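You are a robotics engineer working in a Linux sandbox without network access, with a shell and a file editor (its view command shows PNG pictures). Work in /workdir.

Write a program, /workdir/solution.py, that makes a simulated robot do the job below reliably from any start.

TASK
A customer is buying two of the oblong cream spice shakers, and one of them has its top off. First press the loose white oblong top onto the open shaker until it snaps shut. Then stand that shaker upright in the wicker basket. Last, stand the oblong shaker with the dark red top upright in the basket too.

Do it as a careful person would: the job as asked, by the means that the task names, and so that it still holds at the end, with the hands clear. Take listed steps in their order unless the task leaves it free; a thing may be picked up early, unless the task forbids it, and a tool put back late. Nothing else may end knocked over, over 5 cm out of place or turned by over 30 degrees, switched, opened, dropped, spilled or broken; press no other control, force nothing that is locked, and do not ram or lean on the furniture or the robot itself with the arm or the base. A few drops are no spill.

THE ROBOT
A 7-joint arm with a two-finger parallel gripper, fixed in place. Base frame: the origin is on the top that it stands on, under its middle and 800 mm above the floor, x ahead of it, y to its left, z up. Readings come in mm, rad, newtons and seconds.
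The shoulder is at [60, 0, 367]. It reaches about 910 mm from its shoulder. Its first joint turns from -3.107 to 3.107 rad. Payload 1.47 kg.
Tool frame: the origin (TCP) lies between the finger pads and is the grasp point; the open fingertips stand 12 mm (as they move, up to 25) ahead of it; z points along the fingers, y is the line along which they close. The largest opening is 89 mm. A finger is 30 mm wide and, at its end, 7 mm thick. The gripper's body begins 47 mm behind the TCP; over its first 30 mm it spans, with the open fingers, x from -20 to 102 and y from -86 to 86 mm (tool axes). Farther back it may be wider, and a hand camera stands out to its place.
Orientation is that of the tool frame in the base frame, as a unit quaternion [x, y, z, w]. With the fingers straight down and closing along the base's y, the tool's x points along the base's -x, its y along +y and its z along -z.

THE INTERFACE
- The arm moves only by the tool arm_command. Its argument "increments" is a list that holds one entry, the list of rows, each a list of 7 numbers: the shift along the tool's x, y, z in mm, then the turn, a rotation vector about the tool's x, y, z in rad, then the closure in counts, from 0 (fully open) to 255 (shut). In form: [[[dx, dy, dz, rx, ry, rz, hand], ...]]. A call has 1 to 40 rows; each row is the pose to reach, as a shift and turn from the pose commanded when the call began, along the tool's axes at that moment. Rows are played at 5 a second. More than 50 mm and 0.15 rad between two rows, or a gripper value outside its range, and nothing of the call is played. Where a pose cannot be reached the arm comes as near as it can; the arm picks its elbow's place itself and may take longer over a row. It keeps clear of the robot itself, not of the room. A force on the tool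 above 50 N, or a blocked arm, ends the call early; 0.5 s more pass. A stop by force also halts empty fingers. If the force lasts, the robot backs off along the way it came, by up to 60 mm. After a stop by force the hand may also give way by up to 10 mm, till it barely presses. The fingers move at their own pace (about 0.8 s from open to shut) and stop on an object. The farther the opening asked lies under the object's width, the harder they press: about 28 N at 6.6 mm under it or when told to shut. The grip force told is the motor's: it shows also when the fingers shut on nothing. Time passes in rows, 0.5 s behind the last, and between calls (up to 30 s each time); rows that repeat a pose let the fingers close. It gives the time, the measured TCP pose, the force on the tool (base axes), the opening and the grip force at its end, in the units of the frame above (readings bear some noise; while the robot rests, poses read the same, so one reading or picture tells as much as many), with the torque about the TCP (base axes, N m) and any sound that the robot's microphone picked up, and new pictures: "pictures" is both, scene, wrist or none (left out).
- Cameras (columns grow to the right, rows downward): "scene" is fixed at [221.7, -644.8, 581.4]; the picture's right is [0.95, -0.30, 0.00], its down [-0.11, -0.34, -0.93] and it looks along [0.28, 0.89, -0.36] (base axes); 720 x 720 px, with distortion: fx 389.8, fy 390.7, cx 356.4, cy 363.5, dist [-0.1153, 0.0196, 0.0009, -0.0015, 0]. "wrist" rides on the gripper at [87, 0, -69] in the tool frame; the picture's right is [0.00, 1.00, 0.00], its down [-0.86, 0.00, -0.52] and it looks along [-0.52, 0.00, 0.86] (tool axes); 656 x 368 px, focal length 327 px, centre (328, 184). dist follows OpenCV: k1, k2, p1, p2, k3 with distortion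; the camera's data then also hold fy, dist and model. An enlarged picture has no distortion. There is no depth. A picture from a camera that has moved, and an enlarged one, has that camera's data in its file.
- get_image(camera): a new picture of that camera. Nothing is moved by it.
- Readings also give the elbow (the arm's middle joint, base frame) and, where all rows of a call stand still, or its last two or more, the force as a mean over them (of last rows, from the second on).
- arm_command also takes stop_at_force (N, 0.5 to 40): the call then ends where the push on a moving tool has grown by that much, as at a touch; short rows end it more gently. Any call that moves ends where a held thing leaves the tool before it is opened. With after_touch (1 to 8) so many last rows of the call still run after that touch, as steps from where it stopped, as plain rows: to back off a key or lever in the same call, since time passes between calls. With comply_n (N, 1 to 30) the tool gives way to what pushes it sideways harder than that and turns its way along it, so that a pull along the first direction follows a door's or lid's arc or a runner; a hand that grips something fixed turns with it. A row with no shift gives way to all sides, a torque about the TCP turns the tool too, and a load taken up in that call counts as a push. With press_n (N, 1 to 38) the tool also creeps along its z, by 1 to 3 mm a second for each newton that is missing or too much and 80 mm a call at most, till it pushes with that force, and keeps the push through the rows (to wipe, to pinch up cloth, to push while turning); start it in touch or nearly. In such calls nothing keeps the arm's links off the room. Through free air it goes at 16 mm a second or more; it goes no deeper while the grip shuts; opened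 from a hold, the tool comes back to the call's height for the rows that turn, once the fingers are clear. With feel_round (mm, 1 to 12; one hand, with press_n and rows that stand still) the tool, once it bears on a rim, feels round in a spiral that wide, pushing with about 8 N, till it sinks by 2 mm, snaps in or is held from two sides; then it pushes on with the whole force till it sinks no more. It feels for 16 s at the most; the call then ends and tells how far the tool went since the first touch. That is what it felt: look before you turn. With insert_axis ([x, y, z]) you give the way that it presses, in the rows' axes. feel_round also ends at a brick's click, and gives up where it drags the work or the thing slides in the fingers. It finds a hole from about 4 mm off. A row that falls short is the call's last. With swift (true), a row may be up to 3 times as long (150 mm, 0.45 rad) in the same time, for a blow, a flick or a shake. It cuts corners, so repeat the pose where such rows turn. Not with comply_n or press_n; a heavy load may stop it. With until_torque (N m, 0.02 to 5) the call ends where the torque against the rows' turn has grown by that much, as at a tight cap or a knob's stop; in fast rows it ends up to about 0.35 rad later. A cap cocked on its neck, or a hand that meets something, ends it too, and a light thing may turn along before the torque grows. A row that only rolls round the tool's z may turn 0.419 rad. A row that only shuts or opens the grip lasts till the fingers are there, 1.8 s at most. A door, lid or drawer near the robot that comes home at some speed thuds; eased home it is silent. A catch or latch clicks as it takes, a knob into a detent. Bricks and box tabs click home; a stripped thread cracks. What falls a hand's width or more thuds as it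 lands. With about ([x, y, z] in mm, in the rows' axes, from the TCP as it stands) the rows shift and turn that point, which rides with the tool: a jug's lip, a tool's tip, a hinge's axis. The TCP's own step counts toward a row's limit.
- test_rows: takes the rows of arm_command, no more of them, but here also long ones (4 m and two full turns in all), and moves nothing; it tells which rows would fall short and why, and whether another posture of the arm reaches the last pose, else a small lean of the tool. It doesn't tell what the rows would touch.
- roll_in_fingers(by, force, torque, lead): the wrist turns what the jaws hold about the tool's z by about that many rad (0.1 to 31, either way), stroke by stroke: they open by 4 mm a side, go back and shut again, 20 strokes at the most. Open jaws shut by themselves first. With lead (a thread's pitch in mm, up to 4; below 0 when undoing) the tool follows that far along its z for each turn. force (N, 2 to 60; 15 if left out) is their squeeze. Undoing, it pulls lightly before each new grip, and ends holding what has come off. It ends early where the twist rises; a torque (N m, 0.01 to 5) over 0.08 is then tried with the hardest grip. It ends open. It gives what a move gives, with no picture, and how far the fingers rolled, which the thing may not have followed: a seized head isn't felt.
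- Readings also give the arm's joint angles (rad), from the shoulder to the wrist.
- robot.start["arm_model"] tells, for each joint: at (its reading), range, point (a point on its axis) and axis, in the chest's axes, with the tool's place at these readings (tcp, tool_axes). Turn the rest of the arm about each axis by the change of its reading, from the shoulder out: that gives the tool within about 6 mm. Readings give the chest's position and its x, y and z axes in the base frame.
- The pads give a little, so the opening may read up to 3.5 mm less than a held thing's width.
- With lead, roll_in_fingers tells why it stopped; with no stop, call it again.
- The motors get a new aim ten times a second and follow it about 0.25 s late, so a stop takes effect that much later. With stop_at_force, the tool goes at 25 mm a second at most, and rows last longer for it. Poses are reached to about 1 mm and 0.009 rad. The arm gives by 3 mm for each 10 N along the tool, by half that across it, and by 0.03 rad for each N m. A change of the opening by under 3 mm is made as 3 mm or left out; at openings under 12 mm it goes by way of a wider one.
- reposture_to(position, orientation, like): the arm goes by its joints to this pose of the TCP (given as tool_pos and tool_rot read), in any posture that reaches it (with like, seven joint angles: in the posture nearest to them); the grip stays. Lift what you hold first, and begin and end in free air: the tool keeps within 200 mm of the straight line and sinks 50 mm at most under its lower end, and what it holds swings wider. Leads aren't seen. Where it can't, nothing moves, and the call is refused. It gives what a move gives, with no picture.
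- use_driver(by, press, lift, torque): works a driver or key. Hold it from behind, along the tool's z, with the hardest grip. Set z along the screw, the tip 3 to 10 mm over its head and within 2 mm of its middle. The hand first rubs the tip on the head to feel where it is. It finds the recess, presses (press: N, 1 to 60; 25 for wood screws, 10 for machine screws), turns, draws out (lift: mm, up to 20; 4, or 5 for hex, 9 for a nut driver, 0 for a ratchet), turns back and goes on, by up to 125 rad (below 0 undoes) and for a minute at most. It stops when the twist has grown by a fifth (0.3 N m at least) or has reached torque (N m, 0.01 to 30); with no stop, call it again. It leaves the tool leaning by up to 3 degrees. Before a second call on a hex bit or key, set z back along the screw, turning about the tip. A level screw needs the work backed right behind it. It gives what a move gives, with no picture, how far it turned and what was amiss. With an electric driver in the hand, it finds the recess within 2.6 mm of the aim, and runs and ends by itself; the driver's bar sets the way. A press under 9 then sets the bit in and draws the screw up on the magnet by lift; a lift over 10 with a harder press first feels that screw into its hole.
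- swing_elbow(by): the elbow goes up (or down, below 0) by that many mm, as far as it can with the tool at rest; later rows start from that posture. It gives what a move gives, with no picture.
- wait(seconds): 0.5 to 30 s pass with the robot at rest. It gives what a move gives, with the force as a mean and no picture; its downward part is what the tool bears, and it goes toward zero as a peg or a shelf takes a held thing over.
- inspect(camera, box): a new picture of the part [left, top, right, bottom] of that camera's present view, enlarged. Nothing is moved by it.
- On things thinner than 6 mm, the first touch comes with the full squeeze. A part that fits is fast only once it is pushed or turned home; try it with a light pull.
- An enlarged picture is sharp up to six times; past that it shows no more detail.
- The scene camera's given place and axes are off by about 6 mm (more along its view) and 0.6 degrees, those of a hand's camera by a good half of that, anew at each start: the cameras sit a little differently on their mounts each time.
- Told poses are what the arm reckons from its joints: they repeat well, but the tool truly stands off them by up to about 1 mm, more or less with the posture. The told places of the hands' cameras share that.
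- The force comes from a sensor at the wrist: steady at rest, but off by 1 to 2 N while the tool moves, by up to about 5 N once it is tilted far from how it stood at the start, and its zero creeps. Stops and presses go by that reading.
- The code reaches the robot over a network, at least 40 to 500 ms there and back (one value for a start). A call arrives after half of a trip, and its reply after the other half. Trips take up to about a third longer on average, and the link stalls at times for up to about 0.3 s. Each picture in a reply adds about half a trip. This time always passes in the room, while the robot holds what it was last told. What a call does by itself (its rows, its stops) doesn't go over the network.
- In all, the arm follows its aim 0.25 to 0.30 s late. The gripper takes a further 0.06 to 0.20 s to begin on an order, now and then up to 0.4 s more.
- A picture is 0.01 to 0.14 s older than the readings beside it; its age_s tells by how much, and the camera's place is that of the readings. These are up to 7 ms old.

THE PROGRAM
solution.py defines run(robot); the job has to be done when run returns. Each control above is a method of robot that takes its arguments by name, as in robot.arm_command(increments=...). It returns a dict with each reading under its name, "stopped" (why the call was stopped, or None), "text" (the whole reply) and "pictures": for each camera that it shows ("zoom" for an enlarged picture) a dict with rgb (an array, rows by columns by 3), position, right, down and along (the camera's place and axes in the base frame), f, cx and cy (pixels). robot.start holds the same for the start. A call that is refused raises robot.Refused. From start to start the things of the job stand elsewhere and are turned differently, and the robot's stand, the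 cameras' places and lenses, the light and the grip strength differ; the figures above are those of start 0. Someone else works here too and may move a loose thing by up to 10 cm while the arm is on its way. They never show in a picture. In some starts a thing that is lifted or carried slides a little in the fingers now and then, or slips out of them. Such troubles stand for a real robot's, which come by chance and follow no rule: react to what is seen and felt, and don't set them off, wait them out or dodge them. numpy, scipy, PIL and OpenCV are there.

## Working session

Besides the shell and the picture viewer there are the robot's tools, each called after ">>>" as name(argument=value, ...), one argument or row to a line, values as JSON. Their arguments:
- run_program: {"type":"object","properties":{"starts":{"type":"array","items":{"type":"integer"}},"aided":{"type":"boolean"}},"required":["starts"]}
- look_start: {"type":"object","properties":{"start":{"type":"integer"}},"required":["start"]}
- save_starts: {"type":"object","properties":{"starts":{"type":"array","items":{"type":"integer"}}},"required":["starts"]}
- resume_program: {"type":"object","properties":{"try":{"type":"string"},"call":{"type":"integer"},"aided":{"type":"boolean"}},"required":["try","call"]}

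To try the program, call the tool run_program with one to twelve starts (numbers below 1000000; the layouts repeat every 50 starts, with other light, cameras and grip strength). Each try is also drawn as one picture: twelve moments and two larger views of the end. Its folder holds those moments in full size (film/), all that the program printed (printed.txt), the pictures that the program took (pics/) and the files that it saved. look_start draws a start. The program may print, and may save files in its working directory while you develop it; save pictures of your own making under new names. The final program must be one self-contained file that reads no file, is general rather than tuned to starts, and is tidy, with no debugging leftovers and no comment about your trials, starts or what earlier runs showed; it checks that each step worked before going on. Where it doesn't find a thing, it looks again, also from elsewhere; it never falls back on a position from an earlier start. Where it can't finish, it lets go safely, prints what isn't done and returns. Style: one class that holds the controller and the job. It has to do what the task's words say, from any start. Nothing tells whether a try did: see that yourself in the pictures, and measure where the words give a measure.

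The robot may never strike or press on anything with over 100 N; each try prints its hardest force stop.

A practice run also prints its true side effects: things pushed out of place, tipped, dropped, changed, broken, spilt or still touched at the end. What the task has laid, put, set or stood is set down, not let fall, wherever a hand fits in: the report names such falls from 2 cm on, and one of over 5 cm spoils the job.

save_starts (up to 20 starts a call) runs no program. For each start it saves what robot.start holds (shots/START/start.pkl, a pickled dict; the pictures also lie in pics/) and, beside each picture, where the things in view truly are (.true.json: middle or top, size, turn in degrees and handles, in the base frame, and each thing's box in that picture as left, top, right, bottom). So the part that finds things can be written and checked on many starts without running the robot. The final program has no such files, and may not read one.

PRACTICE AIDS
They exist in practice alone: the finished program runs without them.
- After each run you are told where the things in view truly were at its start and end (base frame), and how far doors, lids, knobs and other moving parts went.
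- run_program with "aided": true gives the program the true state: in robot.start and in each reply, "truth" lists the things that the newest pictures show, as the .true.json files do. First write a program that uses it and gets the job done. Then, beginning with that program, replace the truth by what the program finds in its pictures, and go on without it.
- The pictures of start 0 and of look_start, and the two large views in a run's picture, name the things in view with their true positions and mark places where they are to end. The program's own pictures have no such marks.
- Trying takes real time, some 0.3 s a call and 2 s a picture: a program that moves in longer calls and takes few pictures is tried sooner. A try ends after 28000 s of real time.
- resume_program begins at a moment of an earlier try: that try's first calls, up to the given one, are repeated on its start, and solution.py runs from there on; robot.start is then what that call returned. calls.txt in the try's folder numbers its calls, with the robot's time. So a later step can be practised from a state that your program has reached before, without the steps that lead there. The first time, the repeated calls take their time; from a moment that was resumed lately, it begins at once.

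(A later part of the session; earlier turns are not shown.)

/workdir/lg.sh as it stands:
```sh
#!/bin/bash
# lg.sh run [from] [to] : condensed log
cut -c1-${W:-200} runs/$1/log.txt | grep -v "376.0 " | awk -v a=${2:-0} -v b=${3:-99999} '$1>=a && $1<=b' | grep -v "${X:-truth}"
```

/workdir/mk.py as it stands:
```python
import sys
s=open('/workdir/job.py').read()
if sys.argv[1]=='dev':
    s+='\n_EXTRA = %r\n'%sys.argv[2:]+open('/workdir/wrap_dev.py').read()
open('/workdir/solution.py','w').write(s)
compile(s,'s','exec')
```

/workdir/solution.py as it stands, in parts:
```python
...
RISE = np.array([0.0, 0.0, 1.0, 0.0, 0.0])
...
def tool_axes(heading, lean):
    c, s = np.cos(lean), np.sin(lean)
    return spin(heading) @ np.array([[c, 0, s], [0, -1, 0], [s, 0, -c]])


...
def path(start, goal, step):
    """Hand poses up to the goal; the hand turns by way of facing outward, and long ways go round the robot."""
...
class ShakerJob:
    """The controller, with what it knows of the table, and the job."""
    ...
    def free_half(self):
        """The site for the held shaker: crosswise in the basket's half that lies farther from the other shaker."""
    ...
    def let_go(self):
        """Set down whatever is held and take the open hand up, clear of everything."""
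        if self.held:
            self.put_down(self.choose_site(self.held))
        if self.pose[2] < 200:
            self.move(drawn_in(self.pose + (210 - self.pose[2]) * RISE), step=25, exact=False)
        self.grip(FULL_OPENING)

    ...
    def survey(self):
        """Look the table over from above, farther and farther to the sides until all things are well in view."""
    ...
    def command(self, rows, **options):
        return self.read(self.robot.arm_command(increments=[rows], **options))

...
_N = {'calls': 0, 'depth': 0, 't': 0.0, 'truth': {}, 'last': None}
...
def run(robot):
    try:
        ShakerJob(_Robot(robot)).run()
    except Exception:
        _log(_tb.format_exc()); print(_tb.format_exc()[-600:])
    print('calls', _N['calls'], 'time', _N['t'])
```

>>> run_program(
  starts=[60,64,83,84,85,86,87,88,89,100,101,102],
  aided=true,
)

```text
start 60: the program ran to its end; ended at 271 s after 155 calls; force stops 0; side effects: none; picture: runs/020_start60/film.png
truly, at the start (base frame, mm): paprika-labeled shaker middle [682.0, 27.0, 30.0], turned 58.0 degrees; wicker basket middle [461.0, -10.0, 41.0], turned 5.0 degrees; pepper-labeled shaker middle [270.0, 20.0, 30.0], turned -90.0 degrees; spray bottle middle [320.0, 350.0, 135.0], turned -80.0 degrees; rubber stamp middle [460.0, 270.0, 39.0], turned 0.0 degrees; marker cap middle [449.0, 339.0, 10.0], turned 8.0 degrees; marker pen middle [442.0, 390.0, 9.0], turned 8.0 degrees; sponge middle [360.0, 180.0, 16.0]; coin middle [455.0, 160.0, 1.0], turned -20.0 degrees; coin middle [500.0, 160.0, 1.0], turned -90.0 degrees; scale power switch middle [598.0, 164.0, 22.0], slid to 0.0 (shut 0.0, open 8.0); cash box key middle [630.0, 457.0, 37.0], turned to 0.0 degrees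 (shut 0.0, open 90.0); kitchen scale middle [665.0, 250.0, 9.0], turned 0.0 degrees; cash box lid middle [630.0, 547.0, 76.0], turned to -0.0 degrees (shut 0.0, open 105.0); paper bag middle [250.0, 570.0, 98.0]; ink pad middle [190.0, 310.0, 7.0], turned -90.0 degrees
truly, at the end (base frame, mm): paprika-labeled shaker middle [499.0, -6.0, 37.0], turned -85.0 degrees; wicker basket middle [461.0, -10.0, 41.0], turned 5.0 degrees; pepper-labeled shaker middle [416.0, -14.0, 37.0], turned 95.0 degrees; pepper-labeled shaker flap middle [414.0, 10.0, 72.0], turned to -0.0 degrees (shut 0.0, open 120.0); pepper-labeled shaker top middle [416.0, -14.0, 66.0], turned 95.0 degrees; paprika-labeled shaker flap middle [501.0, -24.0, 72.0], turned to -0.0 degrees (shut 0.0, open 120.0); paprika-labeled shaker top middle [499.0, -6.0, 66.0], turned -85.0 degrees; coin middle [455.0, 160.0, 1.0], turned -20.0 degrees; coin middle [500.0, 160.0, 1.0], turned -90.0 degrees; sponge middle [360.0, 180.0, 16.0]; rubber stamp middle [460.0, 270.0, 39.0], turned 0.0 degrees; kitchen scale middle [665.0, 250.0, 9.0], turned 0.0 degrees; spray bottle middle [320.0, 350.0, 135.0], turned -80.0 degrees
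truly, parts that move: scale power switch slides from 0 (shut) to 8 (open) mm: 0 at the start, 0 to 0 on the way, 0 at the end; cash box key turns from 0 (shut) to 90 (open) degrees: 0 at the start, 0 to 0 on the way, 0 at the end; cash box lid turns from 0 (shut) to 105 (open) degrees: -0 at the start, -0 to -0 on the way, -0 at the end; pepper-labeled shaker flap turns from 0 (shut) to 120 (open) degrees: -0 at the start, -0 to -0 on the way, -0 at the end; paprika-labeled shaker flap turns from 0 (shut) to 120 (open) degrees: -0 at the start, -0 to -0 on the way, -0 at the end; salt-labeled shaker flap turns from 0 (shut) to 120 (open) degrees: -0 at the start, -0 to -0 on the way, -0 at the end; kitchen scale tare button slides from 0 (shut) to 2 (open) mm: -0 at the start, -0 to -0 on the way, -0 at the end; dial turns from 0 (shut) to 355 (open) degrees: 0 at the start, 0 to 0 on the way, 0 at the end
Done.
calls 155 time 271.3

start 64: the program ran to its end; ended at 559 s after 298 calls; force stops 0; side effects: none; picture: runs/020_start64/film.png
truly, at the start (base frame, mm): paprika-labeled shaker middle [785.0, -119.0, 30.0], turned -70.0 degrees; wicker basket middle [500.0, 0.0, 41.0], turned 0.0 degrees; pepper-labeled shaker middle [270.0, 20.0, 30.0], turned -90.0 degrees
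truly, at the end (base frame, mm): paprika-labeled shaker middle [541.0, -1.0, 37.0], turned -89.0 degrees; wicker basket middle [500.0, 0.0, 41.0], turned 0.0 degrees; pepper-labeled shaker middle [456.0, 0.0, 37.0], turned 91.0 degrees; pepper-labeled shaker flap middle [456.0, 23.0, 72.0], turned to -0.0 degrees (shut 0.0, open 120.0); pepper-labeled shaker top middle [456.0, 0.0, 66.0], turned 91.0 degrees; paprika-labeled shaker flap middle [541.0, -20.0, 72.0], turned to -0.0 degrees (shut 0.0, open 120.0); paprika-labeled shaker top middle [541.0, -1.0, 66.0], turned -89.0 degrees; coin middle [455.0, 160.0, 1.0], turned -20.0 degrees; coin middle [500.0, 160.0, 1.0], turned -90.0 degrees; sponge middle [360.0, 180.0, 16.0]; scale power switch middle [598.0, 164.0, 22.0], slid to 0.0 (shut 0.0, open 8.0); rubber stamp middle [460.0, 270.0, 39.0], turned 0.0 degrees; kitchen scale middle [665.0, 250.0, 9.0], turned 0.0 degrees; marker cap middle [449.0, 339.0, 10.0], turned 8.0 degrees; spray bottle middle [320.0, 350.0, 135.0], turned -80.0 degrees; spray bottle trigger middle [314.0, 386.0, 225.0], turned to -0.0 degrees (shut 0.0, open 20.0)
truly, parts that move: pepper-labeled shaker flap turns from 0 (shut) to 120 (open) degrees: -0 at the start, -0 to -0 on the way, -0 at the end; spray bottle trigger turns from 0 (shut) to 20 (open) degrees: -0 at the start, -0 to -0 on the way, -0 at the end; paprika-labeled shaker flap turns from 0 (shut) to 120 (open) degrees: -0 at the start, -0 to -0 on the way, -0 at the end; salt-labeled shaker flap turns from 0 (shut) to 120 (open) degrees: -0 at the start, -0 to -0 on the way, -0 at the end; kitchen scale tare button slides from 0 (shut) to 2 (open) mm: -0 at the start, -0 to -0 on the way, -0 at the end; scale power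 switch slides from 0 (shut) to 8 (open) mm: 0 at the start, 0 to 0 on the way, 0 at the end; cash box key turns from 0 (shut) to 90 (open) degrees: 0 at the start, 0 to 0 on the way, 0 at the end; dial turns from 0 (shut) to 355 (open) degrees: 0 at the start, 0 to 0 on the way, 0 at the end
Trouble: missed the open shaker
Trouble: the white top slipped out of the fingers
Trouble: the white top slipped out of the fingers
Done.
calls 298 time 559.0

start 83: the program ran to its end; ended at 265 s after 146 calls; force stops 0; side effects: none; picture: runs/020_start83/film.png
truly, at the start (base frame, mm): paprika-labeled shaker middle [676.0, 45.0, 30.0], turned 96.0 degrees; wicker basket middle [482.0, -58.0, 41.0], turned 4.0 degrees; pepper-labeled shaker middle [270.0, 20.0, 30.0], turned -90.0 degrees; pepper-labeled shaker flap middle [270.0, -4.0, 65.0], turned to -0.0 degrees (shut 0.0, open 120.0); pepper-labeled shaker top middle [270.0, 20.0, 59.0], turned -90.0 degrees
truly, at the end (base frame, mm): paprika-labeled shaker middle [523.0, -57.0, 37.0], turned 92.0 degrees; wicker basket middle [482.0, -58.0, 41.0], turned 4.0 degrees; pepper-labeled shaker middle [440.0, -60.0, 37.0], turned 93.0 degrees; pepper-labeled shaker flap middle [438.0, -36.0, 72.0], turned to -0.0 degrees (shut 0.0, open 120.0); pepper-labeled shaker top middle [440.0, -60.0, 66.0], turned 93.0 degrees; paprika-labeled shaker flap middle [523.0, -76.0, 72.0], turned to -0.0 degrees (shut 0.0, open 120.0); paprika-labeled shaker top middle [523.0, -57.0, 66.0], turned -89.0 degrees; coin middle [455.0, 160.0, 1.0], turned -20.0 degrees; coin middle [500.0, 160.0, 1.0], turned -90.0 degrees; sponge middle [360.0, 180.0, 16.0]; scale power switch middle [598.0,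 164.0, 22.0], slid to 0.0 (shut 0.0, open 8.0); rubber stamp middle [460.0, 270.0, 39.0], turned 0.0 degrees; kitchen scale tare button middle [720.0, 164.0, 19.0], slid to -0.0 (shut 0.0, open 2.0); kitchen scale middle [665.0, 250.0, 9.0], turned 0.0 degrees; spray bottle middle [320.0, 350.0, 135.0], turned -80.0 degrees
truly, parts that move: pepper-labeled shaker flap turns from 0 (shut) to 120 (open) degrees: -0 at the start, -0 to -0 on the way, -0 at the end; scale power switch slides from 0 (shut) to 8 (open) mm: 0 at the start, 0 to 0 on the way, 0 at the end; paprika-labeled shaker flap turns from 0 (shut) to 120 (open) degrees: -0 at the start, -0 to -0 on the way, -0 at the end; salt-labeled shaker flap turns from 0 (shut) to 120 (open) degrees: -0 at the start, -0 to -0 on the way, -0 at the end; kitchen scale tare button slides from 0 (shut) to 2 (open) mm: -0 at the start, -0 to -0 on the way, -0 at the end; cash box key turns from 0 (shut) to 90 (open) degrees: 0 at the start, 0 to 0 on the way, 0 at the end; dial turns from 0 (shut) to 355 (open) degrees: 0 at the start, 0 to 0 on the way, 0 at the end; cash box lid turns from 0 (shut) to 105 (open) degrees: -0 at the start, -0 to -0 on the way, -0 at the end
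Done.
calls 146 time 264.5

start 84: the program ran to its end; ended at 260 s after 144 calls; force stops 0; side effects: none; picture: runs/020_start84/film.png
truly, at the start (base frame, mm): paprika-labeled shaker middle [738.0, -119.0, 30.0], turned -72.0 degrees; wicker basket middle [501.0, -62.0, 41.0], turned -3.0 degrees; pepper-labeled shaker middle [270.0, 20.0, 30.0], turned -90.0 degrees; pepper-labeled shaker top middle [270.0, 20.0, 59.0], turned -90.0 degrees; coin middle [500.0, 160.0, 1.0], turned -90.0 degrees; coin middle [455.0, 160.0, 1.0], turned -20.0 degrees; pepper-labeled shaker flap middle [270.0, -4.0, 65.0], turned to -0.0 degrees (shut 0.0, open 120.0); scale power switch middle [598.0, 164.0, 22.0], slid to 0.0 (shut 0.0, open 8.0); sponge middle [360.0, 180.0, 16.0]; rubber stamp middle [460.0, 270.0, 39.0], turned 0.0 degrees; spray bottle trigger middle [314.0, 386.0, 225.0], turned to -0.0 degrees (shut 0.0, open 20.0); spray bottle middle [320.0, 350.0, 135.0], turned -80.0 degrees; kitchen scale tare button middle [720.0, 164.0, 19.0], slid to -0.0 (shut 0.0, open 2.0); kitchen scale middle [665.0, 250.0, 9.0], turned 0.0 degrees; marker cap middle [449.0, 339.0, 10.0], turned 8.0 degrees
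truly, at the end (base frame, mm): paprika-labeled shaker middle [540.0, -62.0, 37.0], turned -94.0 degrees; wicker basket middle [501.0, -62.0, 41.0], turned -3.0 degrees; pepper-labeled shaker middle [456.0, -59.0, 37.0], turned 87.0 degrees; pepper-labeled shaker flap middle [458.0, -35.0, 72.0], turned to -0.0 degrees (shut 0.0, open 120.0); pepper-labeled shaker top middle [456.0, -59.0, 66.0], turned 87.0 degrees; paprika-labeled shaker flap middle [541.0, -44.0, 72.0], turned to -0.0 degrees (shut 0.0, open 120.0); paprika-labeled shaker top middle [540.0, -62.0, 66.0], turned 87.0 degrees; coin middle [455.0, 160.0, 1.0], turned -20.0 degrees; coin middle [500.0, 160.0, 1.0], turned -90.0 degrees; scale power switch middle [598.0, 164.0, 22.0], slid to 0.0 (shut 0.0, open 8.0); sponge middle [360.0, 180.0, 16.0]; rubber stamp middle [460.0, 270.0, 39.0], turned 0.0 degrees; kitchen scale tare button middle [720.0, 164.0, 19.0], slid to -0.0 (shut 0.0, open 2.0); kitchen scale middle [665.0, 250.0, 9.0], turned 0.0 degrees; spray bottle middle [320.0, 350.0, 135.0], turned -80.0 degrees
truly, parts that move: pepper-labeled shaker flap turns from 0 (shut) to 120 (open) degrees: -0 at the start, -0 to -0 on the way, -0 at the end; scale power switch slides from 0 (shut) to 8 (open) mm: 0 at the start, 0 to 0 on the way, 0 at the end; spray bottle trigger turns from 0 (shut) to 20 (open) degrees: -0 at the start, -0 to -0 on the way, -0 at the end; kitchen scale tare button slides from 0 (shut) to 2 (open) mm: -0 at the start, -0 to -0 on the way, -0 at the end; paprika-labeled shaker flap turns from 0 (shut) to 120 (open) degrees: -0 at the start, -0 to -0 on the way, -0 at the end; salt-labeled shaker flap turns from 0 (shut) to 120 (open) degrees: -0 at the start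, -0 to -0 on the way, -0 at the end; cash box key turns from 0 (shut) to 90 (open) degrees: 0 at the start, 0 to 0 on the way, 0 at the end; dial turns from 0 (shut) to 355 (open) degrees: 0 at the start, 0 to 0 on the way, 0 at the end
Done.
calls 144 time 260.1

start 85: the program ran to its end; ended at 339 s after 194 calls; force stops 0; side effects: none; picture: runs/020_start85/film.png
truly, at the start (base frame, mm): paprika-labeled shaker middle [881.0, -109.0, 30.0], turned 62.0 degrees; wicker basket middle [500.0, 0.0, 41.0], turned 0.0 degrees; pepper-labeled shaker middle [270.0, 20.0, 30.0], turned -90.0 degrees; pepper-labeled shaker flap middle [270.0, -4.0, 65.0], turned to -0.0 degrees (shut 0.0, open 120.0); pepper-labeled shaker top middle [270.0, 20.0, 59.0], turned -90.0 degrees; coin middle [455.0, 160.0, 1.0], turned -20.0 degrees; coin middle [500.0, 160.0, 1.0], turned -90.0 degrees; scale power switch middle [598.0, 164.0, 22.0], slid to 0.0 (shut 0.0, open 8.0); sponge middle [360.0, 180.0, 16.0]
truly, at the end (base frame, mm): paprika-labeled shaker middle [540.0, -2.0, 37.0], turned 89.0 degrees; wicker basket middle [500.0, 0.0, 41.0], turned 0.0 degrees; pepper-labeled shaker middle [457.0, 0.0, 37.0], turned -91.0 degrees; pepper-labeled shaker flap middle [456.0, -24.0, 72.0], turned to -0.0 degrees (shut 0.0, open 120.0); pepper-labeled shaker top middle [457.0, 0.0, 66.0], turned -91.0 degrees; paprika-labeled shaker flap middle [540.0, -20.0, 72.0], turned to -0.0 degrees (shut 0.0, open 120.0); paprika-labeled shaker top middle [540.0, -2.0, 66.0], turned -91.0 degrees; coin middle [455.0, 160.0, 1.0], turned -20.0 degrees; coin middle [500.0, 160.0, 1.0], turned -90.0 degrees; sponge middle [360.0, 180.0, 16.0];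 rubber stamp middle [460.0, 270.0, 39.0], turned 0.0 degrees; kitchen scale middle [665.0, 250.0, 9.0], turned 0.0 degrees; marker cap middle [449.0, 339.0, 10.0], turned 8.0 degrees; spray bottle middle [320.0, 350.0, 135.0], turned -80.0 degrees; spray bottle trigger middle [314.0, 386.0, 225.0], turned to -0.0 degrees (shut 0.0, open 20.0); marker pen middle [442.0, 390.0, 9.0], turned 8.0 degrees
truly, parts that move: pepper-labeled shaker flap turns from 0 (shut) to 120 (open) degrees: -0 at the start, -0 to -0 on the way, -0 at the end; scale power switch slides from 0 (shut) to 8 (open) mm: 0 at the start, 0 to 0 on the way, 0 at the end; spray bottle trigger turns from 0 (shut) to 20 (open) degrees: -0 at the start, -0 to -0 on the way, -0 at the end; paprika-labeled shaker flap turns from 0 (shut) to 120 (open) degrees: -0 at the start, -0 to -0 on the way, -0 at the end; salt-labeled shaker flap turns from 0 (shut) to 120 (open) degrees: -0 at the start, -0 to -0 on the way, -0 at the end; kitchen scale tare button slides from 0 (shut) to 2 (open) mm: -0 at the start, -0 to -0 on the way, -0 at the end; cash box key turns from 0 (shut) to 90 (open) degrees: 0 at the start, 0 to 0 on the way, 0 at the end; dial turns from 0 (shut) to 355 (open) degrees: 0 at the start, 0 to 0 on the way, 0 at the end
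Trouble: the open shaker is not where it was
Done.
calls 194 time 338.9

start 86: the program ran to its end; ended at 284 s after 171 calls; force stops 0; side effects: none; picture: runs/020_start86/film.png
truly, at the start (base frame, mm): paprika-labeled shaker middle [784.0, -88.0, 30.0], turned -139.0 degrees; wicker basket middle [500.0, 0.0, 41.0], turned 0.0 degrees; pepper-labeled shaker middle [270.0, 20.0, 30.0], turned -90.0 degrees; pepper-labeled shaker flap middle [270.0, -4.0, 65.0], turned to -0.0 degrees (shut 0.0, open 120.0); pepper-labeled shaker top middle [270.0, 20.0, 59.0], turned -90.0 degrees; coin middle [455.0, 160.0, 1.0], turned -20.0 degrees; coin middle [500.0, 160.0, 1.0], turned -90.0 degrees; sponge middle [360.0, 180.0, 16.0]; scale power switch middle [598.0, 164.0, 22.0], slid to 0.0 (shut 0.0, open 8.0)
truly, at the end (base frame, mm): paprika-labeled shaker middle [540.0, 1.0, 37.0], turned 92.0 degrees; wicker basket middle [500.0, 0.0, 41.0], turned 0.0 degrees; pepper-labeled shaker middle [456.0, -1.0, 37.0], turned 90.0 degrees; pepper-labeled shaker flap middle [456.0, 23.0, 72.0], turned to -0.0 degrees (shut 0.0, open 120.0); pepper-labeled shaker top middle [456.0, -1.0, 66.0], turned 90.0 degrees; paprika-labeled shaker flap middle [539.0, 20.0, 72.0], turned to -0.0 degrees (shut 0.0, open 120.0); paprika-labeled shaker top middle [540.0, 1.0, 66.0], turned 91.0 degrees; coin middle [455.0, 160.0, 1.0], turned -20.0 degrees; coin middle [500.0, 160.0, 1.0], turned -90.0 degrees; sponge middle [360.0, 180.0, 16.0]; scale power switch middle [598.0, 164.0, 22.0], slid to 0.0 (shut 0.0, open 8.0); rubber stamp middle [460.0, 270.0, 39.0], turned 0.0 degrees; kitchen scale middle [665.0, 250.0, 9.0], turned 0.0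 degrees; marker cap middle [449.0, 339.0, 10.0], turned 8.0 degrees; spray bottle middle [320.0, 350.0, 135.0], turned -80.0 degrees; spray bottle trigger middle [314.0, 386.0, 225.0], turned to -0.0 degrees (shut 0.0, open 20.0)
truly, parts that move: pepper-labeled shaker flap turns from 0 (shut) to 120 (open) degrees: -0 at the start, -0 to -0 on the way, -0 at the end; scale power switch slides from 0 (shut) to 8 (open) mm: 0 at the start, 0 to 0 on the way, 0 at the end; spray bottle trigger turns from 0 (shut) to 20 (open) degrees: -0 at the start, -0 to -0 on the way, -0 at the end; paprika-labeled shaker flap turns from 0 (shut) to 120 (open) degrees: -0 at the start, -0 to -0 on the way, -0 at the end; salt-labeled shaker flap turns from 0 (shut) to 120 (open) degrees: -0 at the start, -0 to -0 on the way, -0 at the end; kitchen scale tare button slides from 0 (shut) to 2 (open) mm: -0 at the start, -0 to -0 on the way, -0 at the end; cash box key turns from 0 (shut) to 90 (open) degrees: 0 at the start, 0 to 0 on the way, 0 at the end; dial turns from 0 (shut) to 355 (open) degrees: 0 at the start, 0 to 0 on the way, 0 at the end
Done.
calls 171 time 283.7

start 87: the program ran to its end; ended at 229 s after 139 calls; force stops 0; side effects: none; picture: runs/020_start87/film.png
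truly, at the start (base frame, mm): paprika-labeled shaker middle [686.0, 0.0, 30.0], turned -172.0 degrees; wicker basket middle [476.0, -28.0, 41.0], turned 168.0 degrees; pepper-labeled shaker middle [270.0, 20.0, 30.0], turned -90.0 degrees; pepper-labeled shaker flap middle [270.0, -4.0, 65.0], turned to -0.0 degrees (shut 0.0, open 120.0); pepper-labeled shaker top middle [270.0, 20.0, 59.0], turned -90.0 degrees
truly, at the end (base frame, mm): paprika-labeled shaker middle [516.0, -37.0, 37.0], turned -102.0 degrees; wicker basket middle [476.0, -28.0, 41.0], turned 168.0 degrees; pepper-labeled shaker middle [434.0, -20.0, 37.0], turned -102.0 degrees; pepper-labeled shaker flap middle [429.0, -44.0, 72.0], turned to -0.0 degrees (shut 0.0, open 120.0); pepper-labeled shaker top middle [434.0, -20.0, 66.0], turned -102.0 degrees; paprika-labeled shaker flap middle [520.0, -19.0, 72.0], turned to -0.0 degrees (shut 0.0, open 120.0); paprika-labeled shaker top middle [516.0, -37.0, 66.0], turned 78.0 degrees; coin middle [455.0, 160.0, 1.0], turned -20.0 degrees; coin middle [500.0, 160.0, 1.0], turned -90.0 degrees; sponge middle [360.0, 180.0, 16.0]; rubber stamp middle [460.0, 270.0, 39.0], turned 0.0 degrees; kitchen scale tare button middle [720.0, 164.0, 19.0], slid to -0.0 (shut 0.0, open 2.0); kitchen scale middle [665.0, 250.0, 9.0], turned 0.0 degrees; spray bottle middle [320.0, 350.0, 135.0], turned -80.0 degrees
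truly, parts that move: pepper-labeled shaker flap turns from 0 (shut) to 120 (open) degrees: -0 at the start, -0 to -0 on the way, -0 at the end; scale power switch slides from 0 (shut) to 8 (open) mm: 0 at the start, 0 to 0 on the way, 0 at the end; paprika-labeled shaker flap turns from 0 (shut) to 120 (open) degrees: -0 at the start, -0 to -0 on the way, -0 at the end; salt-labeled shaker flap turns from 0 (shut) to 120 (open) degrees: -0 at the start, -0 to -0 on the way, -0 at the end; kitchen scale tare button slides from 0 (shut) to 2 (open) mm: -0 at the start, -0 to -0 on the way, -0 at the end; cash box key turns from 0 (shut) to 90 (open) degrees: 0 at the start, 0 to 0 on the way, 0 at the end; dial turns from 0 (shut) to 355 (open) degrees: 0 at the start, 0 to 0 on the way, 0 at the end; cash box lid turns from 0 (shut) to 105 (open) degrees: -0 at the start, -0 to -0 on the way, -0 at the end
Done.
calls 139 time 228.8

start 88: the program ran to its end; ended at 257 s after 155 calls; force stops 0; side effects: none; picture: runs/020_start88/film.png
truly, at the start (base frame, mm): paprika-labeled shaker middle [711.0, -85.0, 30.0], turned -111.0 degrees; wicker basket middle [501.0, -26.0, 41.0], turned -18.0 degrees; pepper-labeled shaker middle [270.0, 20.0, 30.0], turned -90.0 degrees; pepper-labeled shaker flap middle [270.0, -4.0, 65.0], turned to -0.0 degrees (shut 0.0, open 120.0); pepper-labeled shaker top middle [270.0, 20.0, 59.0], turned -90.0 degrees
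truly, at the end (base frame, mm): paprika-labeled shaker middle [538.0, -39.0, 37.0], turned -108.0 degrees; wicker basket middle [501.0, -26.0, 41.0], turned -18.0 degrees; pepper-labeled shaker middle [458.0, -13.0, 37.0], turned -109.0 degrees; pepper-labeled shaker flap middle [451.0, -36.0, 72.0], turned to -0.0 degrees (shut 0.0, open 120.0); pepper-labeled shaker top middle [458.0, -13.0, 66.0], turned -109.0 degrees; paprika-labeled shaker flap middle [532.0, -57.0, 72.0], turned to -0.0 degrees (shut 0.0, open 120.0); paprika-labeled shaker top middle [538.0, -39.0, 66.0], turned -108.0 degrees; coin middle [455.0, 160.0, 1.0], turned -20.0 degrees; coin middle [500.0, 160.0, 1.0], turned -90.0 degrees; scale power switch middle [598.0, 164.0, 22.0], slid to 0.0 (shut 0.0, open 8.0); sponge middle [360.0, 180.0, 16.0]; rubber stamp middle [460.0, 270.0, 39.0], turned 0.0 degrees; kitchen scale middle [665.0, 250.0, 9.0], turned 0.0 degrees; marker cap middle [449.0, 339.0, 10.0], turned 8.0 degrees; spray bottle middle [320.0, 350.0, 135.0], turned -80.0 degrees; spray bottle trigger middle [314.0, 386.0, 225.0], turned to -0.0 degrees (shut 0.0, open 20.0)
truly, parts that move: pepper-labeled shaker flap turns from 0 (shut) to 120 (open) degrees: -0 at the start, -0 to -0 on the way, -0 at the end; scale power switch slides from 0 (shut) to 8 (open) mm: 0 at the start, 0 to 0 on the way, 0 at the end; spray bottle trigger turns from 0 (shut) to 20 (open) degrees: -0 at the start, -0 to -0 on the way, -0 at the end; paprika-labeled shaker flap turns from 0 (shut) to 120 (open) degrees: -0 at the start, -0 to -0 on the way, -0 at the end; kitchen scale tare button slides from 0 (shut) to 2 (open) mm: -0 at the start, -0 to -0 on the way, -0 at the end; salt-labeled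 shaker flap turns from 0 (shut) to 120 (open) degrees: -0 at the start, -0 to -0 on the way, -0 at the end; cash box key turns from 0 (shut) to 90 (open) degrees: 0 at the start, 0 to 0 on the way, 0 at the end; cash box lid turns from 0 (shut) to 105 (open) degrees: -0 at the start, -0 to -0 on the way, -0 at the end
Done.
calls 155 time 257.3

start 89: the program ran to its end; ended at 231 s after 145 calls; force stops 0; side effects: none; picture: runs/020_start89/film.png
truly, at the start (base frame, mm): paprika-labeled shaker middle [659.0, -35.0, 30.0], turned 173.0 degrees; wicker basket middle [447.0, -34.0, 41.0], turned 2.0 degrees; pepper-labeled shaker middle [270.0, 20.0, 30.0], turned -90.0 degrees; pepper-labeled shaker flap middle [270.0, -4.0, 65.0], turned to -0.0 degrees (shut 0.0, open 120.0); pepper-labeled shaker top middle [270.0, 20.0, 59.0], turned -90.0 degrees
truly, at the end (base frame, mm): paprika-labeled shaker middle [486.0, -33.0, 37.0], turned 92.0 degrees; wicker basket middle [447.0, -34.0, 41.0], turned 2.0 degrees; pepper-labeled shaker middle [402.0, -36.0, 37.0], turned -88.0 degrees; pepper-labeled shaker flap middle [403.0, -60.0, 72.0], turned to -0.0 degrees (shut 0.0, open 120.0); pepper-labeled shaker top middle [402.0, -36.0, 66.0], turned -88.0 degrees; paprika-labeled shaker flap middle [485.0, -14.0, 72.0], turned to -0.0 degrees (shut 0.0, open 120.0); paprika-labeled shaker top middle [486.0, -33.0, 66.0], turned 92.0 degrees; coin middle [455.0, 160.0, 1.0], turned -20.0 degrees; coin middle [500.0, 160.0, 1.0], turned -90.0 degrees; sponge middle [360.0, 180.0, 16.0]; scale power switch middle [598.0, 164.0, 22.0], slid to 0.0 (shut 0.0, open 8.0); rubber stamp middle [460.0, 270.0, 39.0], turned 0.0 degrees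; kitchen scale tare button middle [720.0, 164.0, 19.0], slid to -0.0 (shut 0.0, open 2.0); spray bottle middle [320.0, 350.0, 135.0], turned -80.0 degrees; kitchen scale middle [665.0, 250.0, 9.0], turned 0.0 degrees; marker cap middle [449.0, 339.0, 10.0], turned 8.0 degrees
truly, parts that move: pepper-labeled shaker flap turns from 0 (shut) to 120 (open) degrees: -0 at the start, -0 to -0 on the way, -0 at the end; scale power switch slides from 0 (shut) to 8 (open) mm: 0 at the start, 0 to 0 on the way, 0 at the end; spray bottle trigger turns from 0 (shut) to 20 (open) degrees: -0 at the start, -0 to -0 on the way, -0 at the end; paprika-labeled shaker flap turns from 0 (shut) to 120 (open) degrees: -0 at the start, -0 to -0 on the way, -0 at the end; salt-labeled shaker flap turns from 0 (shut) to 120 (open) degrees: -0 at the start, -0 to -0 on the way, -0 at the end; kitchen scale tare button slides from 0 (shut) to 2 (open) mm: -0 at the start, -0 to -0 on the way, -0 at the end; cash box key turns from 0 (shut) to 90 (open) degrees: 0 at the start, 0 to 0 on the way, 0 at the end; dial turns from 0 (shut) to 355 (open) degrees: 0 at the start, 0 to 0 on the way, 0 at the end
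Done.
calls 145 time 231.1

start 100: the program ran to its end; ended at 337 s after 193 calls; force stops 0; side effects: none; picture: runs/020_start100/film.png
truly, at the start (base frame, mm): paprika-labeled shaker middle [819.0, 143.0, 30.0], turned -41.0 degrees; wicker basket middle [459.0, -37.0, 41.0], turned 90.0 degrees; pepper-labeled shaker middle [270.0, 20.0, 30.0], turned -90.0 degrees; spray bottle trigger middle [314.0, 386.0, 225.0], turned to -0.0 degrees (shut 0.0, open 20.0); spray bottle middle [320.0, 350.0, 135.0], turned -80.0 degrees; rubber stamp middle [460.0, 270.0, 39.0], turned 0.0 degrees; marker cap middle [449.0, 339.0, 10.0], turned 8.0 degrees; marker pen middle [442.0, 390.0, 9.0], turned 8.0 degrees; paper bag middle [250.0, 570.0, 98.0]; sponge middle [360.0, 180.0, 16.0]; cash box key middle [630.0, 457.0, 37.0], turned to 0.0 degrees (shut 0.0, open 90.0); coin middle [455.0, 160.0, 1.0], turned -20.0 degrees; cash box lid middle [630.0, 547.0, 76.0], turned to -0.0 degrees (shut 0.0, open 105.0); ink pad middle [190.0, 310.0, 7.0], turned -90.0 degrees; coin middle [500.0, 160.0, 1.0], turned -90.0 degrees; price card middle [195.0, 435.0, 0.0], turned 0.0 degrees
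truly, at the end (base frame, mm): paprika-labeled shaker middle [455.0, -80.0, 37.0], turned 0.0 degrees; wicker basket middle [459.0, -37.0, 41.0], turned 90.0 degrees; pepper-labeled shaker middle [459.0, 3.0, 37.0], turned 178.0 degrees; pepper-labeled shaker flap middle [435.0, 4.0, 72.0], turned to -0.0 degrees (shut 0.0, open 120.0); pepper-labeled shaker top middle [459.0, 3.0, 66.0], turned 178.0 degrees; paprika-labeled shaker flap middle [437.0, -80.0, 72.0], turned to -0.0 degrees (shut 0.0, open 120.0); paprika-labeled shaker top middle [455.0, -80.0, 66.0], turned 180.0 degrees; coin middle [455.0, 160.0, 1.0], turned -20.0 degrees; coin middle [500.0, 160.0, 1.0], turned -90.0 degrees; scale power switch middle [598.0, 164.0, 22.0], slid to 0.0 (shut 0.0, open 8.0); sponge middle [360.0, 180.0, 16.0]; rubber stamp middle [460.0, 270.0, 39.0], turned 0.0 degrees; kitchen scale middle [665.0, 250.0, 9.0], turned 0.0 degrees; marker cap middle [449.0, 339.0, 10.0], turned 8.0 degrees; spray bottle middle [320.0, 350.0, 135.0], turned -80.0 degrees; spray bottle trigger middle [314.0, 386.0, 225.0], turned to -0.0 degrees (shut 0.0, open 20.0)
truly, parts that move: spray bottle trigger turns from 0 (shut) to 20 (open) degrees: -0 at the start, -0 to -0 on the way, -0 at the end; cash box key turns from 0 (shut) to 90 (open) degrees: 0 at the start, 0 to 0 on the way, 0 at the end; cash box lid turns from 0 (shut) to 105 (open) degrees: -0 at the start, -0 to -0 on the way, -0 at the end; pepper-labeled shaker flap turns from 0 (shut) to 120 (open) degrees: -0 at the start, -0 to -0 on the way, -0 at the end; scale power switch slides from 0 (shut) to 8 (open) mm: 0 at the start, 0 to 0 on the way, 0 at the end; paprika-labeled shaker flap turns from 0 (shut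) to 120 (open) degrees: -0 at the start, -0 to -0 on the way, -0 at the end; salt-labeled shaker flap turns from 0 (shut) to 120 (open) degrees: -0 at the start, -0 to -0 on the way, -0 at the end; kitchen scale tare button slides from 0 (shut) to 2 (open) mm: -0 at the start, -0 to -0 on the way, -0 at the end
Trouble: the open shaker is not where it was
Done.
calls 193 time 337.0

start 101: the program ran to its end; ended at 300 s after 162 calls; force stops 0; side effects: none; picture: runs/020_start101/film.png
truly, at the start (base frame, mm): paprika-labeled shaker middle [876.0, -88.0, 30.0], turned 89.0 degrees; wicker basket middle [476.0, -172.0, 41.0], turned 171.0 degrees; pepper-labeled shaker middle [220.0, -130.0, 30.0], turned -90.0 degrees; pepper-labeled shaker flap middle [220.0, -154.0, 65.0], turned to -0.0 degrees (shut 0.0, open 120.0); scale power switch middle [548.0, 14.0, 22.0], slid to 0.0 (shut 0.0, open 8.0); pepper-labeled shaker top middle [220.0, -130.0, 59.0], turned -90.0 degrees; coin middle [450.0, 10.0, 1.0], turned -90.0 degrees; coin middle [405.0, 10.0, 1.0], turned -20.0 degrees
truly, at the end (base frame, mm): paprika-labeled shaker middle [516.0, -179.0, 37.0], turned 80.0 degrees; wicker basket middle [476.0, -172.0, 41.0], turned 171.0 degrees; pepper-labeled shaker middle [432.0, -166.0, 37.0], turned -99.0 degrees; pepper-labeled shaker flap middle [428.0, -189.0, 72.0], turned to -0.0 degrees (shut 0.0, open 120.0); pepper-labeled shaker top middle [432.0, -166.0, 66.0], turned -99.0 degrees; paprika-labeled shaker flap middle [513.0, -198.0, 72.0], turned to -0.0 degrees (shut 0.0, open 120.0); paprika-labeled shaker top middle [516.0, -179.0, 66.0], turned -100.0 degrees; coin middle [450.0, 10.0, 1.0], turned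 -90.0 degrees; coin middle [405.0, 10.0, 1.0], turned -20.0 degrees; scale power switch middle [548.0, 14.0, 22.0], slid to 0.0 (shut 0.0, open 8.0); sponge middle [310.0, 30.0, 16.0]; rubber stamp middle [410.0, 120.0, 39.0], turned 0.0 degrees; kitchen scale middle [615.0, 100.0, 9.0], turned 0.0 degrees; marker cap middle [399.0, 189.0, 10.0], turned 8.0 degrees; spray bottle middle [270.0, 200.0, 135.0], turned -80.0 degrees; spray bottle trigger middle [264.0, 236.0, 225.0], turned to -0.0 degrees (shut 0.0, open 20.0)
truly, parts that move: pepper-labeled shaker flap turns from 0 (shut) to 120 (open) degrees: -0 at the start, -0 to -0 on the way, -0 at the end; scale power switch slides from 0 (shut) to 8 (open) mm: 0 at the start, 0 to 0 on the way, 0 at the end; spray bottle trigger turns from 0 (shut) to 20 (open) degrees: -0 at the start, -0 to -0 on the way, -0 at the end; kitchen scale tare button slides from 0 (shut) to 2 (open) mm: -0 at the start, -0 to -0 on the way, -0 at the end; paprika-labeled shaker flap turns from 0 (shut) to 120 (open) degrees: -0 at the start, -0 to -0 on the way, -0 at the end; salt-labeled shaker flap turns from 0 (shut) to 120 (open) degrees: -0 at the start, -0 to -0 on the way, -0 at the end; dial turns from 0 (shut) to 355 (open) degrees: 0 at the start, 0 to 0 on the way, 0 at the end; cash box key turns from 0 (shut) to 90 (open) degrees: 0 at the start, 0 to 0 on the way, 0 at the end
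Done.
calls 162 time 300.4

start 102: the program ran to its end; ended at 236 s after 145 calls; force stops 0; side effects: none; picture: runs/020_start102/film.png
truly, at the start (base frame, mm): paprika-labeled shaker middle [743.0, -3.0, 30.0], turned 135.0 degrees; wicker basket middle [499.0, -27.0, 41.0], turned 16.0 degrees; pepper-labeled shaker middle [270.0, 20.0, 30.0], turned -90.0 degrees
truly, at the end (base frame, mm): paprika-labeled shaker middle [536.0, -14.0, 37.0], turned 108.0 degrees; wicker basket middle [499.0, -27.0, 41.0], turned 16.0 degrees; pepper-labeled shaker middle [458.0, -40.0, 37.0], turned 108.0 degrees; pepper-labeled shaker flap middle [451.0, -18.0, 72.0], turned to -0.0 degrees (shut 0.0, open 120.0); pepper-labeled shaker top middle [458.0, -40.0, 66.0], turned 108.0 degrees; paprika-labeled shaker flap middle [542.0, -31.0, 72.0], turned to -0.0 degrees (shut 0.0, open 120.0); paprika-labeled shaker top middle [536.0, -14.0, 66.0], turned -72.0 degrees; coin middle [455.0, 160.0, 1.0], turned -20.0 degrees; coin middle [500.0, 160.0, 1.0], turned -90.0 degrees; scale power switch middle [598.0, 164.0, 22.0], slid to 0.0 (shut 0.0, open 8.0); sponge middle [360.0, 180.0, 16.0]; rubber stamp middle [460.0, 270.0, 39.0], turned 0.0 degrees; kitchen scale tare button middle [720.0, 164.0, 19.0], slid to -0.0 (shut 0.0, open 2.0); kitchen scale middle [665.0, 250.0, 9.0], turned 0.0 degrees; marker cap middle [449.0, 339.0, 10.0], turned 8.0 degrees; spray bottle middle [320.0, 350.0, 135.0], turned -80.0 degrees
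truly, parts that move: pepper-labeled shaker flap turns from 0 (shut) to 120 (open) degrees: -0 at the start, -0 to -0 on the way, -0 at the end; scale power switch slides from 0 (shut) to 8 (open) mm: 0 at the start, 0 to 0 on the way, 0 at the end; spray bottle trigger turns from 0 (shut) to 20 (open) degrees: -0 at the start, -0 to -0 on the way, -0 at the end; paprika-labeled shaker flap turns from 0 (shut) to 120 (open) degrees: -0 at the start, -0 to -0 on the way, -0 at the end; salt-labeled shaker flap turns from 0 (shut) to 120 (open) degrees: -0 at the start, -0 to -0 on the way, -0 at the end; kitchen scale tare button slides from 0 (shut) to 2 (open) mm: -0 at the start, -0 to -0 on the way, -0 at the end; cash box key turns from 0 (shut) to 90 (open) degrees: 0 at the start, 0 to 0 on the way, 0 at the end; dial turns from 0 (shut) to 355 (open) degrees: 0 at the start, 0 to 0 on the way, 0 at the end
Done.
calls 145 time 236.3
```

```bash
cd /workdir && python3 sm.py 020 40 | cut -c1-330 | sed 's/| lowq.*//'; W=170 X=zzzz ./lg.sh 020_start64 20 200 | grep -E "truth|!! (pick|travel|put_down|aim)|= pick|fit open|stopped in row [0-9]*: the (held|force)" | sed 's/BK=[^;]*;//; s/RED=[^;]*//; s/the force on the tool.*//; s/BK=.*deg$//' | cut -c1-150 | uniq -f2 | head -48
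```

```text
020_start100 >open !29:the open shaker is not where i >open >top th0.58 th0.84 aim(q.99,.96) s+0.2 p-0.2 snap22 
020_start101 >open >top th0.08 th0.37 aim(q.99,.80) s+0.2 p-0.3 snap22 
020_start102 >top th-0.52 th-0.45 aim(q.99,.85) s+0.4 p+0.1 snap30 
020_start60 >top th0.02 th0.29 aim(q.99,.98) s+0.1 p-0.1 snap30 
020_start64 >open !33:missed the open shaker') >open >top th0.20 th0.44 STOP110 !110:the white top slipped out of t >top th0.25 th0.32 STOP171 !171:the white top slipped out of t th0.04 aim(q.98,.66) s+0.4 p+0.5 snap14 
020_start83 >top th0.54 th0.31 aim(q.99,.74) s+0.3 p+0.2 snap22 UNW 
020_start84 >top th0.40 th0.63 aim(q.99,.50) s+0.3 p-0.1 snap30 
020_start85 >open !29:the open shaker is not where i >open >top th-0.42 th-0.16 aim(q.99,.96) s+0.5 p-0.0 snap14 
020_start86 >open >top th0.20 th0.28 aim(q.99,.98) s+6.8 aim(q.99,.98) s-0.6 p-0.2 snap30 
020_start87 >top th0.32 th0.52 aim(q.97,.98) s-1.9 p-0.0 snap14 
020_start88 >top th0.30 th0.37 aim(q.99,.98) s+0.3 p-0.1 snap22 
020_start89 >top th0.18 th0.15 aim(q.99,.98) s-1.4 p-0.2 snap30 
  21   37.1     truth SH=[785.0, -119.0, 30.0] -70.0deg;  TOP=[840.0, 20.0, 8.0] -90.0deg
  24   50.5       truth SH=[785.0, -119.0, 30.0] -70.0deg;  TOP=[840.0, 20.0, 8.0] -90.0deg
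  26   53.6     fit open [785.0 -119.6 0.00 1.92] -> [784.9 -119.1 0.00 1.91] 109.6deg q=0.99
  29   59.2         truth SH=[785.0, -119.0, 30.0] -70.0deg;  TOP=[840.0, 20.0, 8.0] -90.0deg
  29   59.2       fit open [784.9 -119.1 0.00 1.91] -> [785.0 -119.1 0.00 1.91] 109.7deg q=0.98
  32   65.0       *  {'stop_at_force': 6} tcp [785.5, -116.5, 72.0] F [-0.1, -0.3, 1.2] w 62.7 stopped in row 7: 
  33   66.6     !! pick RuntimeError('missed the open shaker')
  38   75.6     truth SH=[846.0, -104.0, 30.0] -82.0deg; 
  42   82.8     truth SH=[846.0, -104.0, 30.0] -82.0deg;  
  46   90.5     truth SH=[846.0, -104.0, 30.0] -82.0deg;  TOP=[840.0, 20.0, 8.0] -90.0deg
  52  101.8     truth SH=[846.0, -104.0, 30.0] -82.0deg; 
  54  105.4     truth SH=[846.0, -104.0, 30.0] -82.0deg;  
  57  117.6       truth SH=[846.0, -104.0, 30.0] -82.0deg;  TOP=[840.0, 20.0, 8.0] -90.0deg
  59  120.3     fit open [845.8 -104.3 0.00 1.72] -> [846.0 -104.3 0.00 1.72] 98.3deg q=0.99
  62  124.4         truth SH=[846.0, -104.0, 30.0] -82.0deg;  TOP=[840.0, 20.0, 8.0] -90.0deg
  62  124.4       fit open [846.0 -104.3 0.00 1.72] -> [846.1 -104.4 0.00 1.71] 98.1deg q=0.99
  66  131.6      = pick {kind=open, pose=[835.3 -102.6 71.3 -0.15 0.31], lean=0.31, width=64.20, room=1.05, opening=88.20, offset=[-11.0 -0.40 71.7], 
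  69  143.1       *  {'stop_at_force': 3} tcp [725.3, -109.5, 71.8] F [0.2, 0.2, 0.5] w 61.1 stopped in row 10: 
  76  153.1         truth SH=[736.0, -112.0, 30.0] -88.0deg;  TOP=[840.0, 20.0, 8.0] -90.0deg
  76  153.1       fit open [735.0 -111.5 0.00 1.31] -> [736.2 -112.2 0.00 1.61] 92.5deg q=0.99
  79  157.7           truth SH=[736.0, -112.0, 30.0] -88.0deg;  TOP=[840.0, 20.0, 8.0] -90.0deg
  82  163.8           *  {'stop_at_force': 3} tcp [838.0, 19.2, 16.7] F [-0.2, 0.3, 0.6] w 88.8 stopped in row 8: 
  86  168.7        = pick {kind=top, pose=[839.7 20.0 21.8 0.00 0.35], lean=0.35, width=78, room=40.00, opening=89.00, offset=[-7.8 -0.13 21.0], yaw=1
  89  175.2         *  {'stop_at_force': 3} tcp [760.1, 32.0, 22.7] F [-0.3, 0.5, 0.6] w 78.1 stopped in row 10: 
  95  183.5           truth SH=[736.0, -112.0, 30.0] -88.0deg;  TOP=[760.0, 32.0, 8.0] -91.0deg
  98  190.0         truth SH=[736.0, -112.0, 30.0] -88.0deg;  TOP=[760.0, 32.0, 8.0] -91.0deg
 102  198.1         *  {'stop_at_force': 3} tcp [761.3, 31.7, 18.7] F [-1.3, 0.0, 1.8] w 70.7 stopped in row 10: 
 109  207.2      = pick {kind=top, pose=[759.8 32.0 24.6 1.56 0.00], lean=0.00, width=47.00, room=40.00, opening=71.00, offset=[0.63 0.25 24.9], yaw=0
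 110  209.3         *   tcp [760.6, 31.5, 158.4] F [-0.7, 0.3, 0.5] w 34.7 stopped in row 6: the held thing left the tool; the commanded pose is now t
 110  209.3       !! travel RuntimeError('the white top slipped out of the fingers')
 110  209.3     !! aim_top RuntimeError('the white top slipped out of the fingers')
 115  221.9     truth SH=[736.0, -112.0, 30.0] -88.0deg;  TOP=[819.0, -13.0, 8.0] -29.0deg
 117  225.4     truth SH=[736.0, -112.0, 30.0] -88.0deg; 
 119  228.8     truth SH=[736.0, -112.0, 30.0] -88.0deg;  
 123  235.0     truth SH=[736.0, -112.0, 30.0] -88.0deg;  TOP=[819.0, -13.0, 8.0] -29.0deg
 127  244.9     truth SH=[736.0, -112.0, 30.0] -88.0deg; 
 131  251.9     truth SH=[736.0, -112.0, 30.0] -88.0deg;  
 134  265.3       truth SH=[736.0, -112.0, 30.0] -88.0deg;  TOP=[819.0, -13.0, 8.0] -29.0deg
 136  268.3     fit open [736.0 -111.5 0.00 1.61] -> [736.4 -112.1 0.00 1.62] 92.6deg q=0.98
 139  273.6           truth SH=[736.0, -112.0, 30.0] -88.0deg;  TOP=[819.0, -13.0, 8.0] -29.0deg
 145  283.1           *  {'stop_at_force': 3} tcp [818.0, -12.3, 21.8] F [-0.1, -0.3, 0.4] w 70.7 stopped in row 8: 
 148  287.1        = pick {kind=top, pose=[819.4 -12.8 27.7 -0.51 0.26], lean=0.26, width=47.00, room=40.00, opening=71.00, offset=[-7.2 -0.06 26.9], 
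 151  293.2         *  {'stop_at_force': 3} tcp [759.4, 9.5, 28.1] F [-0.5, 0.2, 0.1] w 47.2 stopped in row 11: 
 158  304.3           truth SH=[736.0, -112.0, 30.0] -88.0deg;  TOP=[758.0, 10.0, 8.0] -30.0deg
 161  309.2         truth SH=[736.0, -112.0, 30.0] -88.0deg;  TOP=[758.0, 10.0, 8.0] -30.0deg
 165  316.7         *  {'stop_at_force': 3} tcp [758.0, 9.9, 18.6] F [-0.5, 0.1, 0.8] w 70.7 stopped in row 8: 
 170  323.0      = pick {kind=top, pose=[758.1 9.5 24.6 -0.51 0.00], lean=0.00, width=47.00, room=40.00, opening=71.00, offset=[0.69 -0.04 25.4], yaw=
 171  325.3         *   tcp [757.9, 10.1, 162.3] F [-0.4, -0.1, 0.2] w 34.7 stopped in row 6: the held thing left the tool; the commanded pose is now 
```

```bash
cd /workdir && cat > drop_dev.py <<'E'

# ---- dev: let go of a shaker mid-carry, then save a survey
class _End(Exception): pass
def _drop(self):
    seed = int(abs(self.things['basket'][0]) * 7 + abs(self.things['basket'][3]) * 1000)
    rng = np.random.default_rng(seed)
    site = self.free_half()
    if self.held.kind == 'white' and rng.random() < 0.4:
        return _site(self)
    goal = site.pose + 95 * RISE
    share = rng.uniform(0.0, 1.0)
    up = np.r_[self.pose[:2], goal[2], self.pose[3:]]
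    poses = np.vstack([path(self.pose, up, 25), path(up, goal, 25)])
    k = int(2 + share * (len(poses) - 2))
    rows = []
    for i, pose in enumerate(poses[:k + 4]):
        rows.append([*map(float, (pose[:3] - self.tcp) @ self.tool), *map(float, Rotation.from_matrix(self.tool.T @ tool_axes(*pose[3:])).as_rotvec()), self.closure if i < k else 0.0])
    print('drop', self.held.kind, 'row', k, 'of', len(poses), poses[min(k, len(poses) - 1)].round())
    self.held = None; self.closure = 0.0
    self.command(rows)
    self.let_go()
    print('RESUME AT', _N['calls'])
    self.survey()
    raise _End()
_site = ShakerJob.site_in_basket
ShakerJob.site_in_basket = _drop
E
python3 mk.py dev && cat drop_dev.py >> solution.py && sed -i 's/print(_tb.format_exc()\[-600:\])/print(_tb.format_exc()[-200:])/' solution.py
```

```text
(no output)
```

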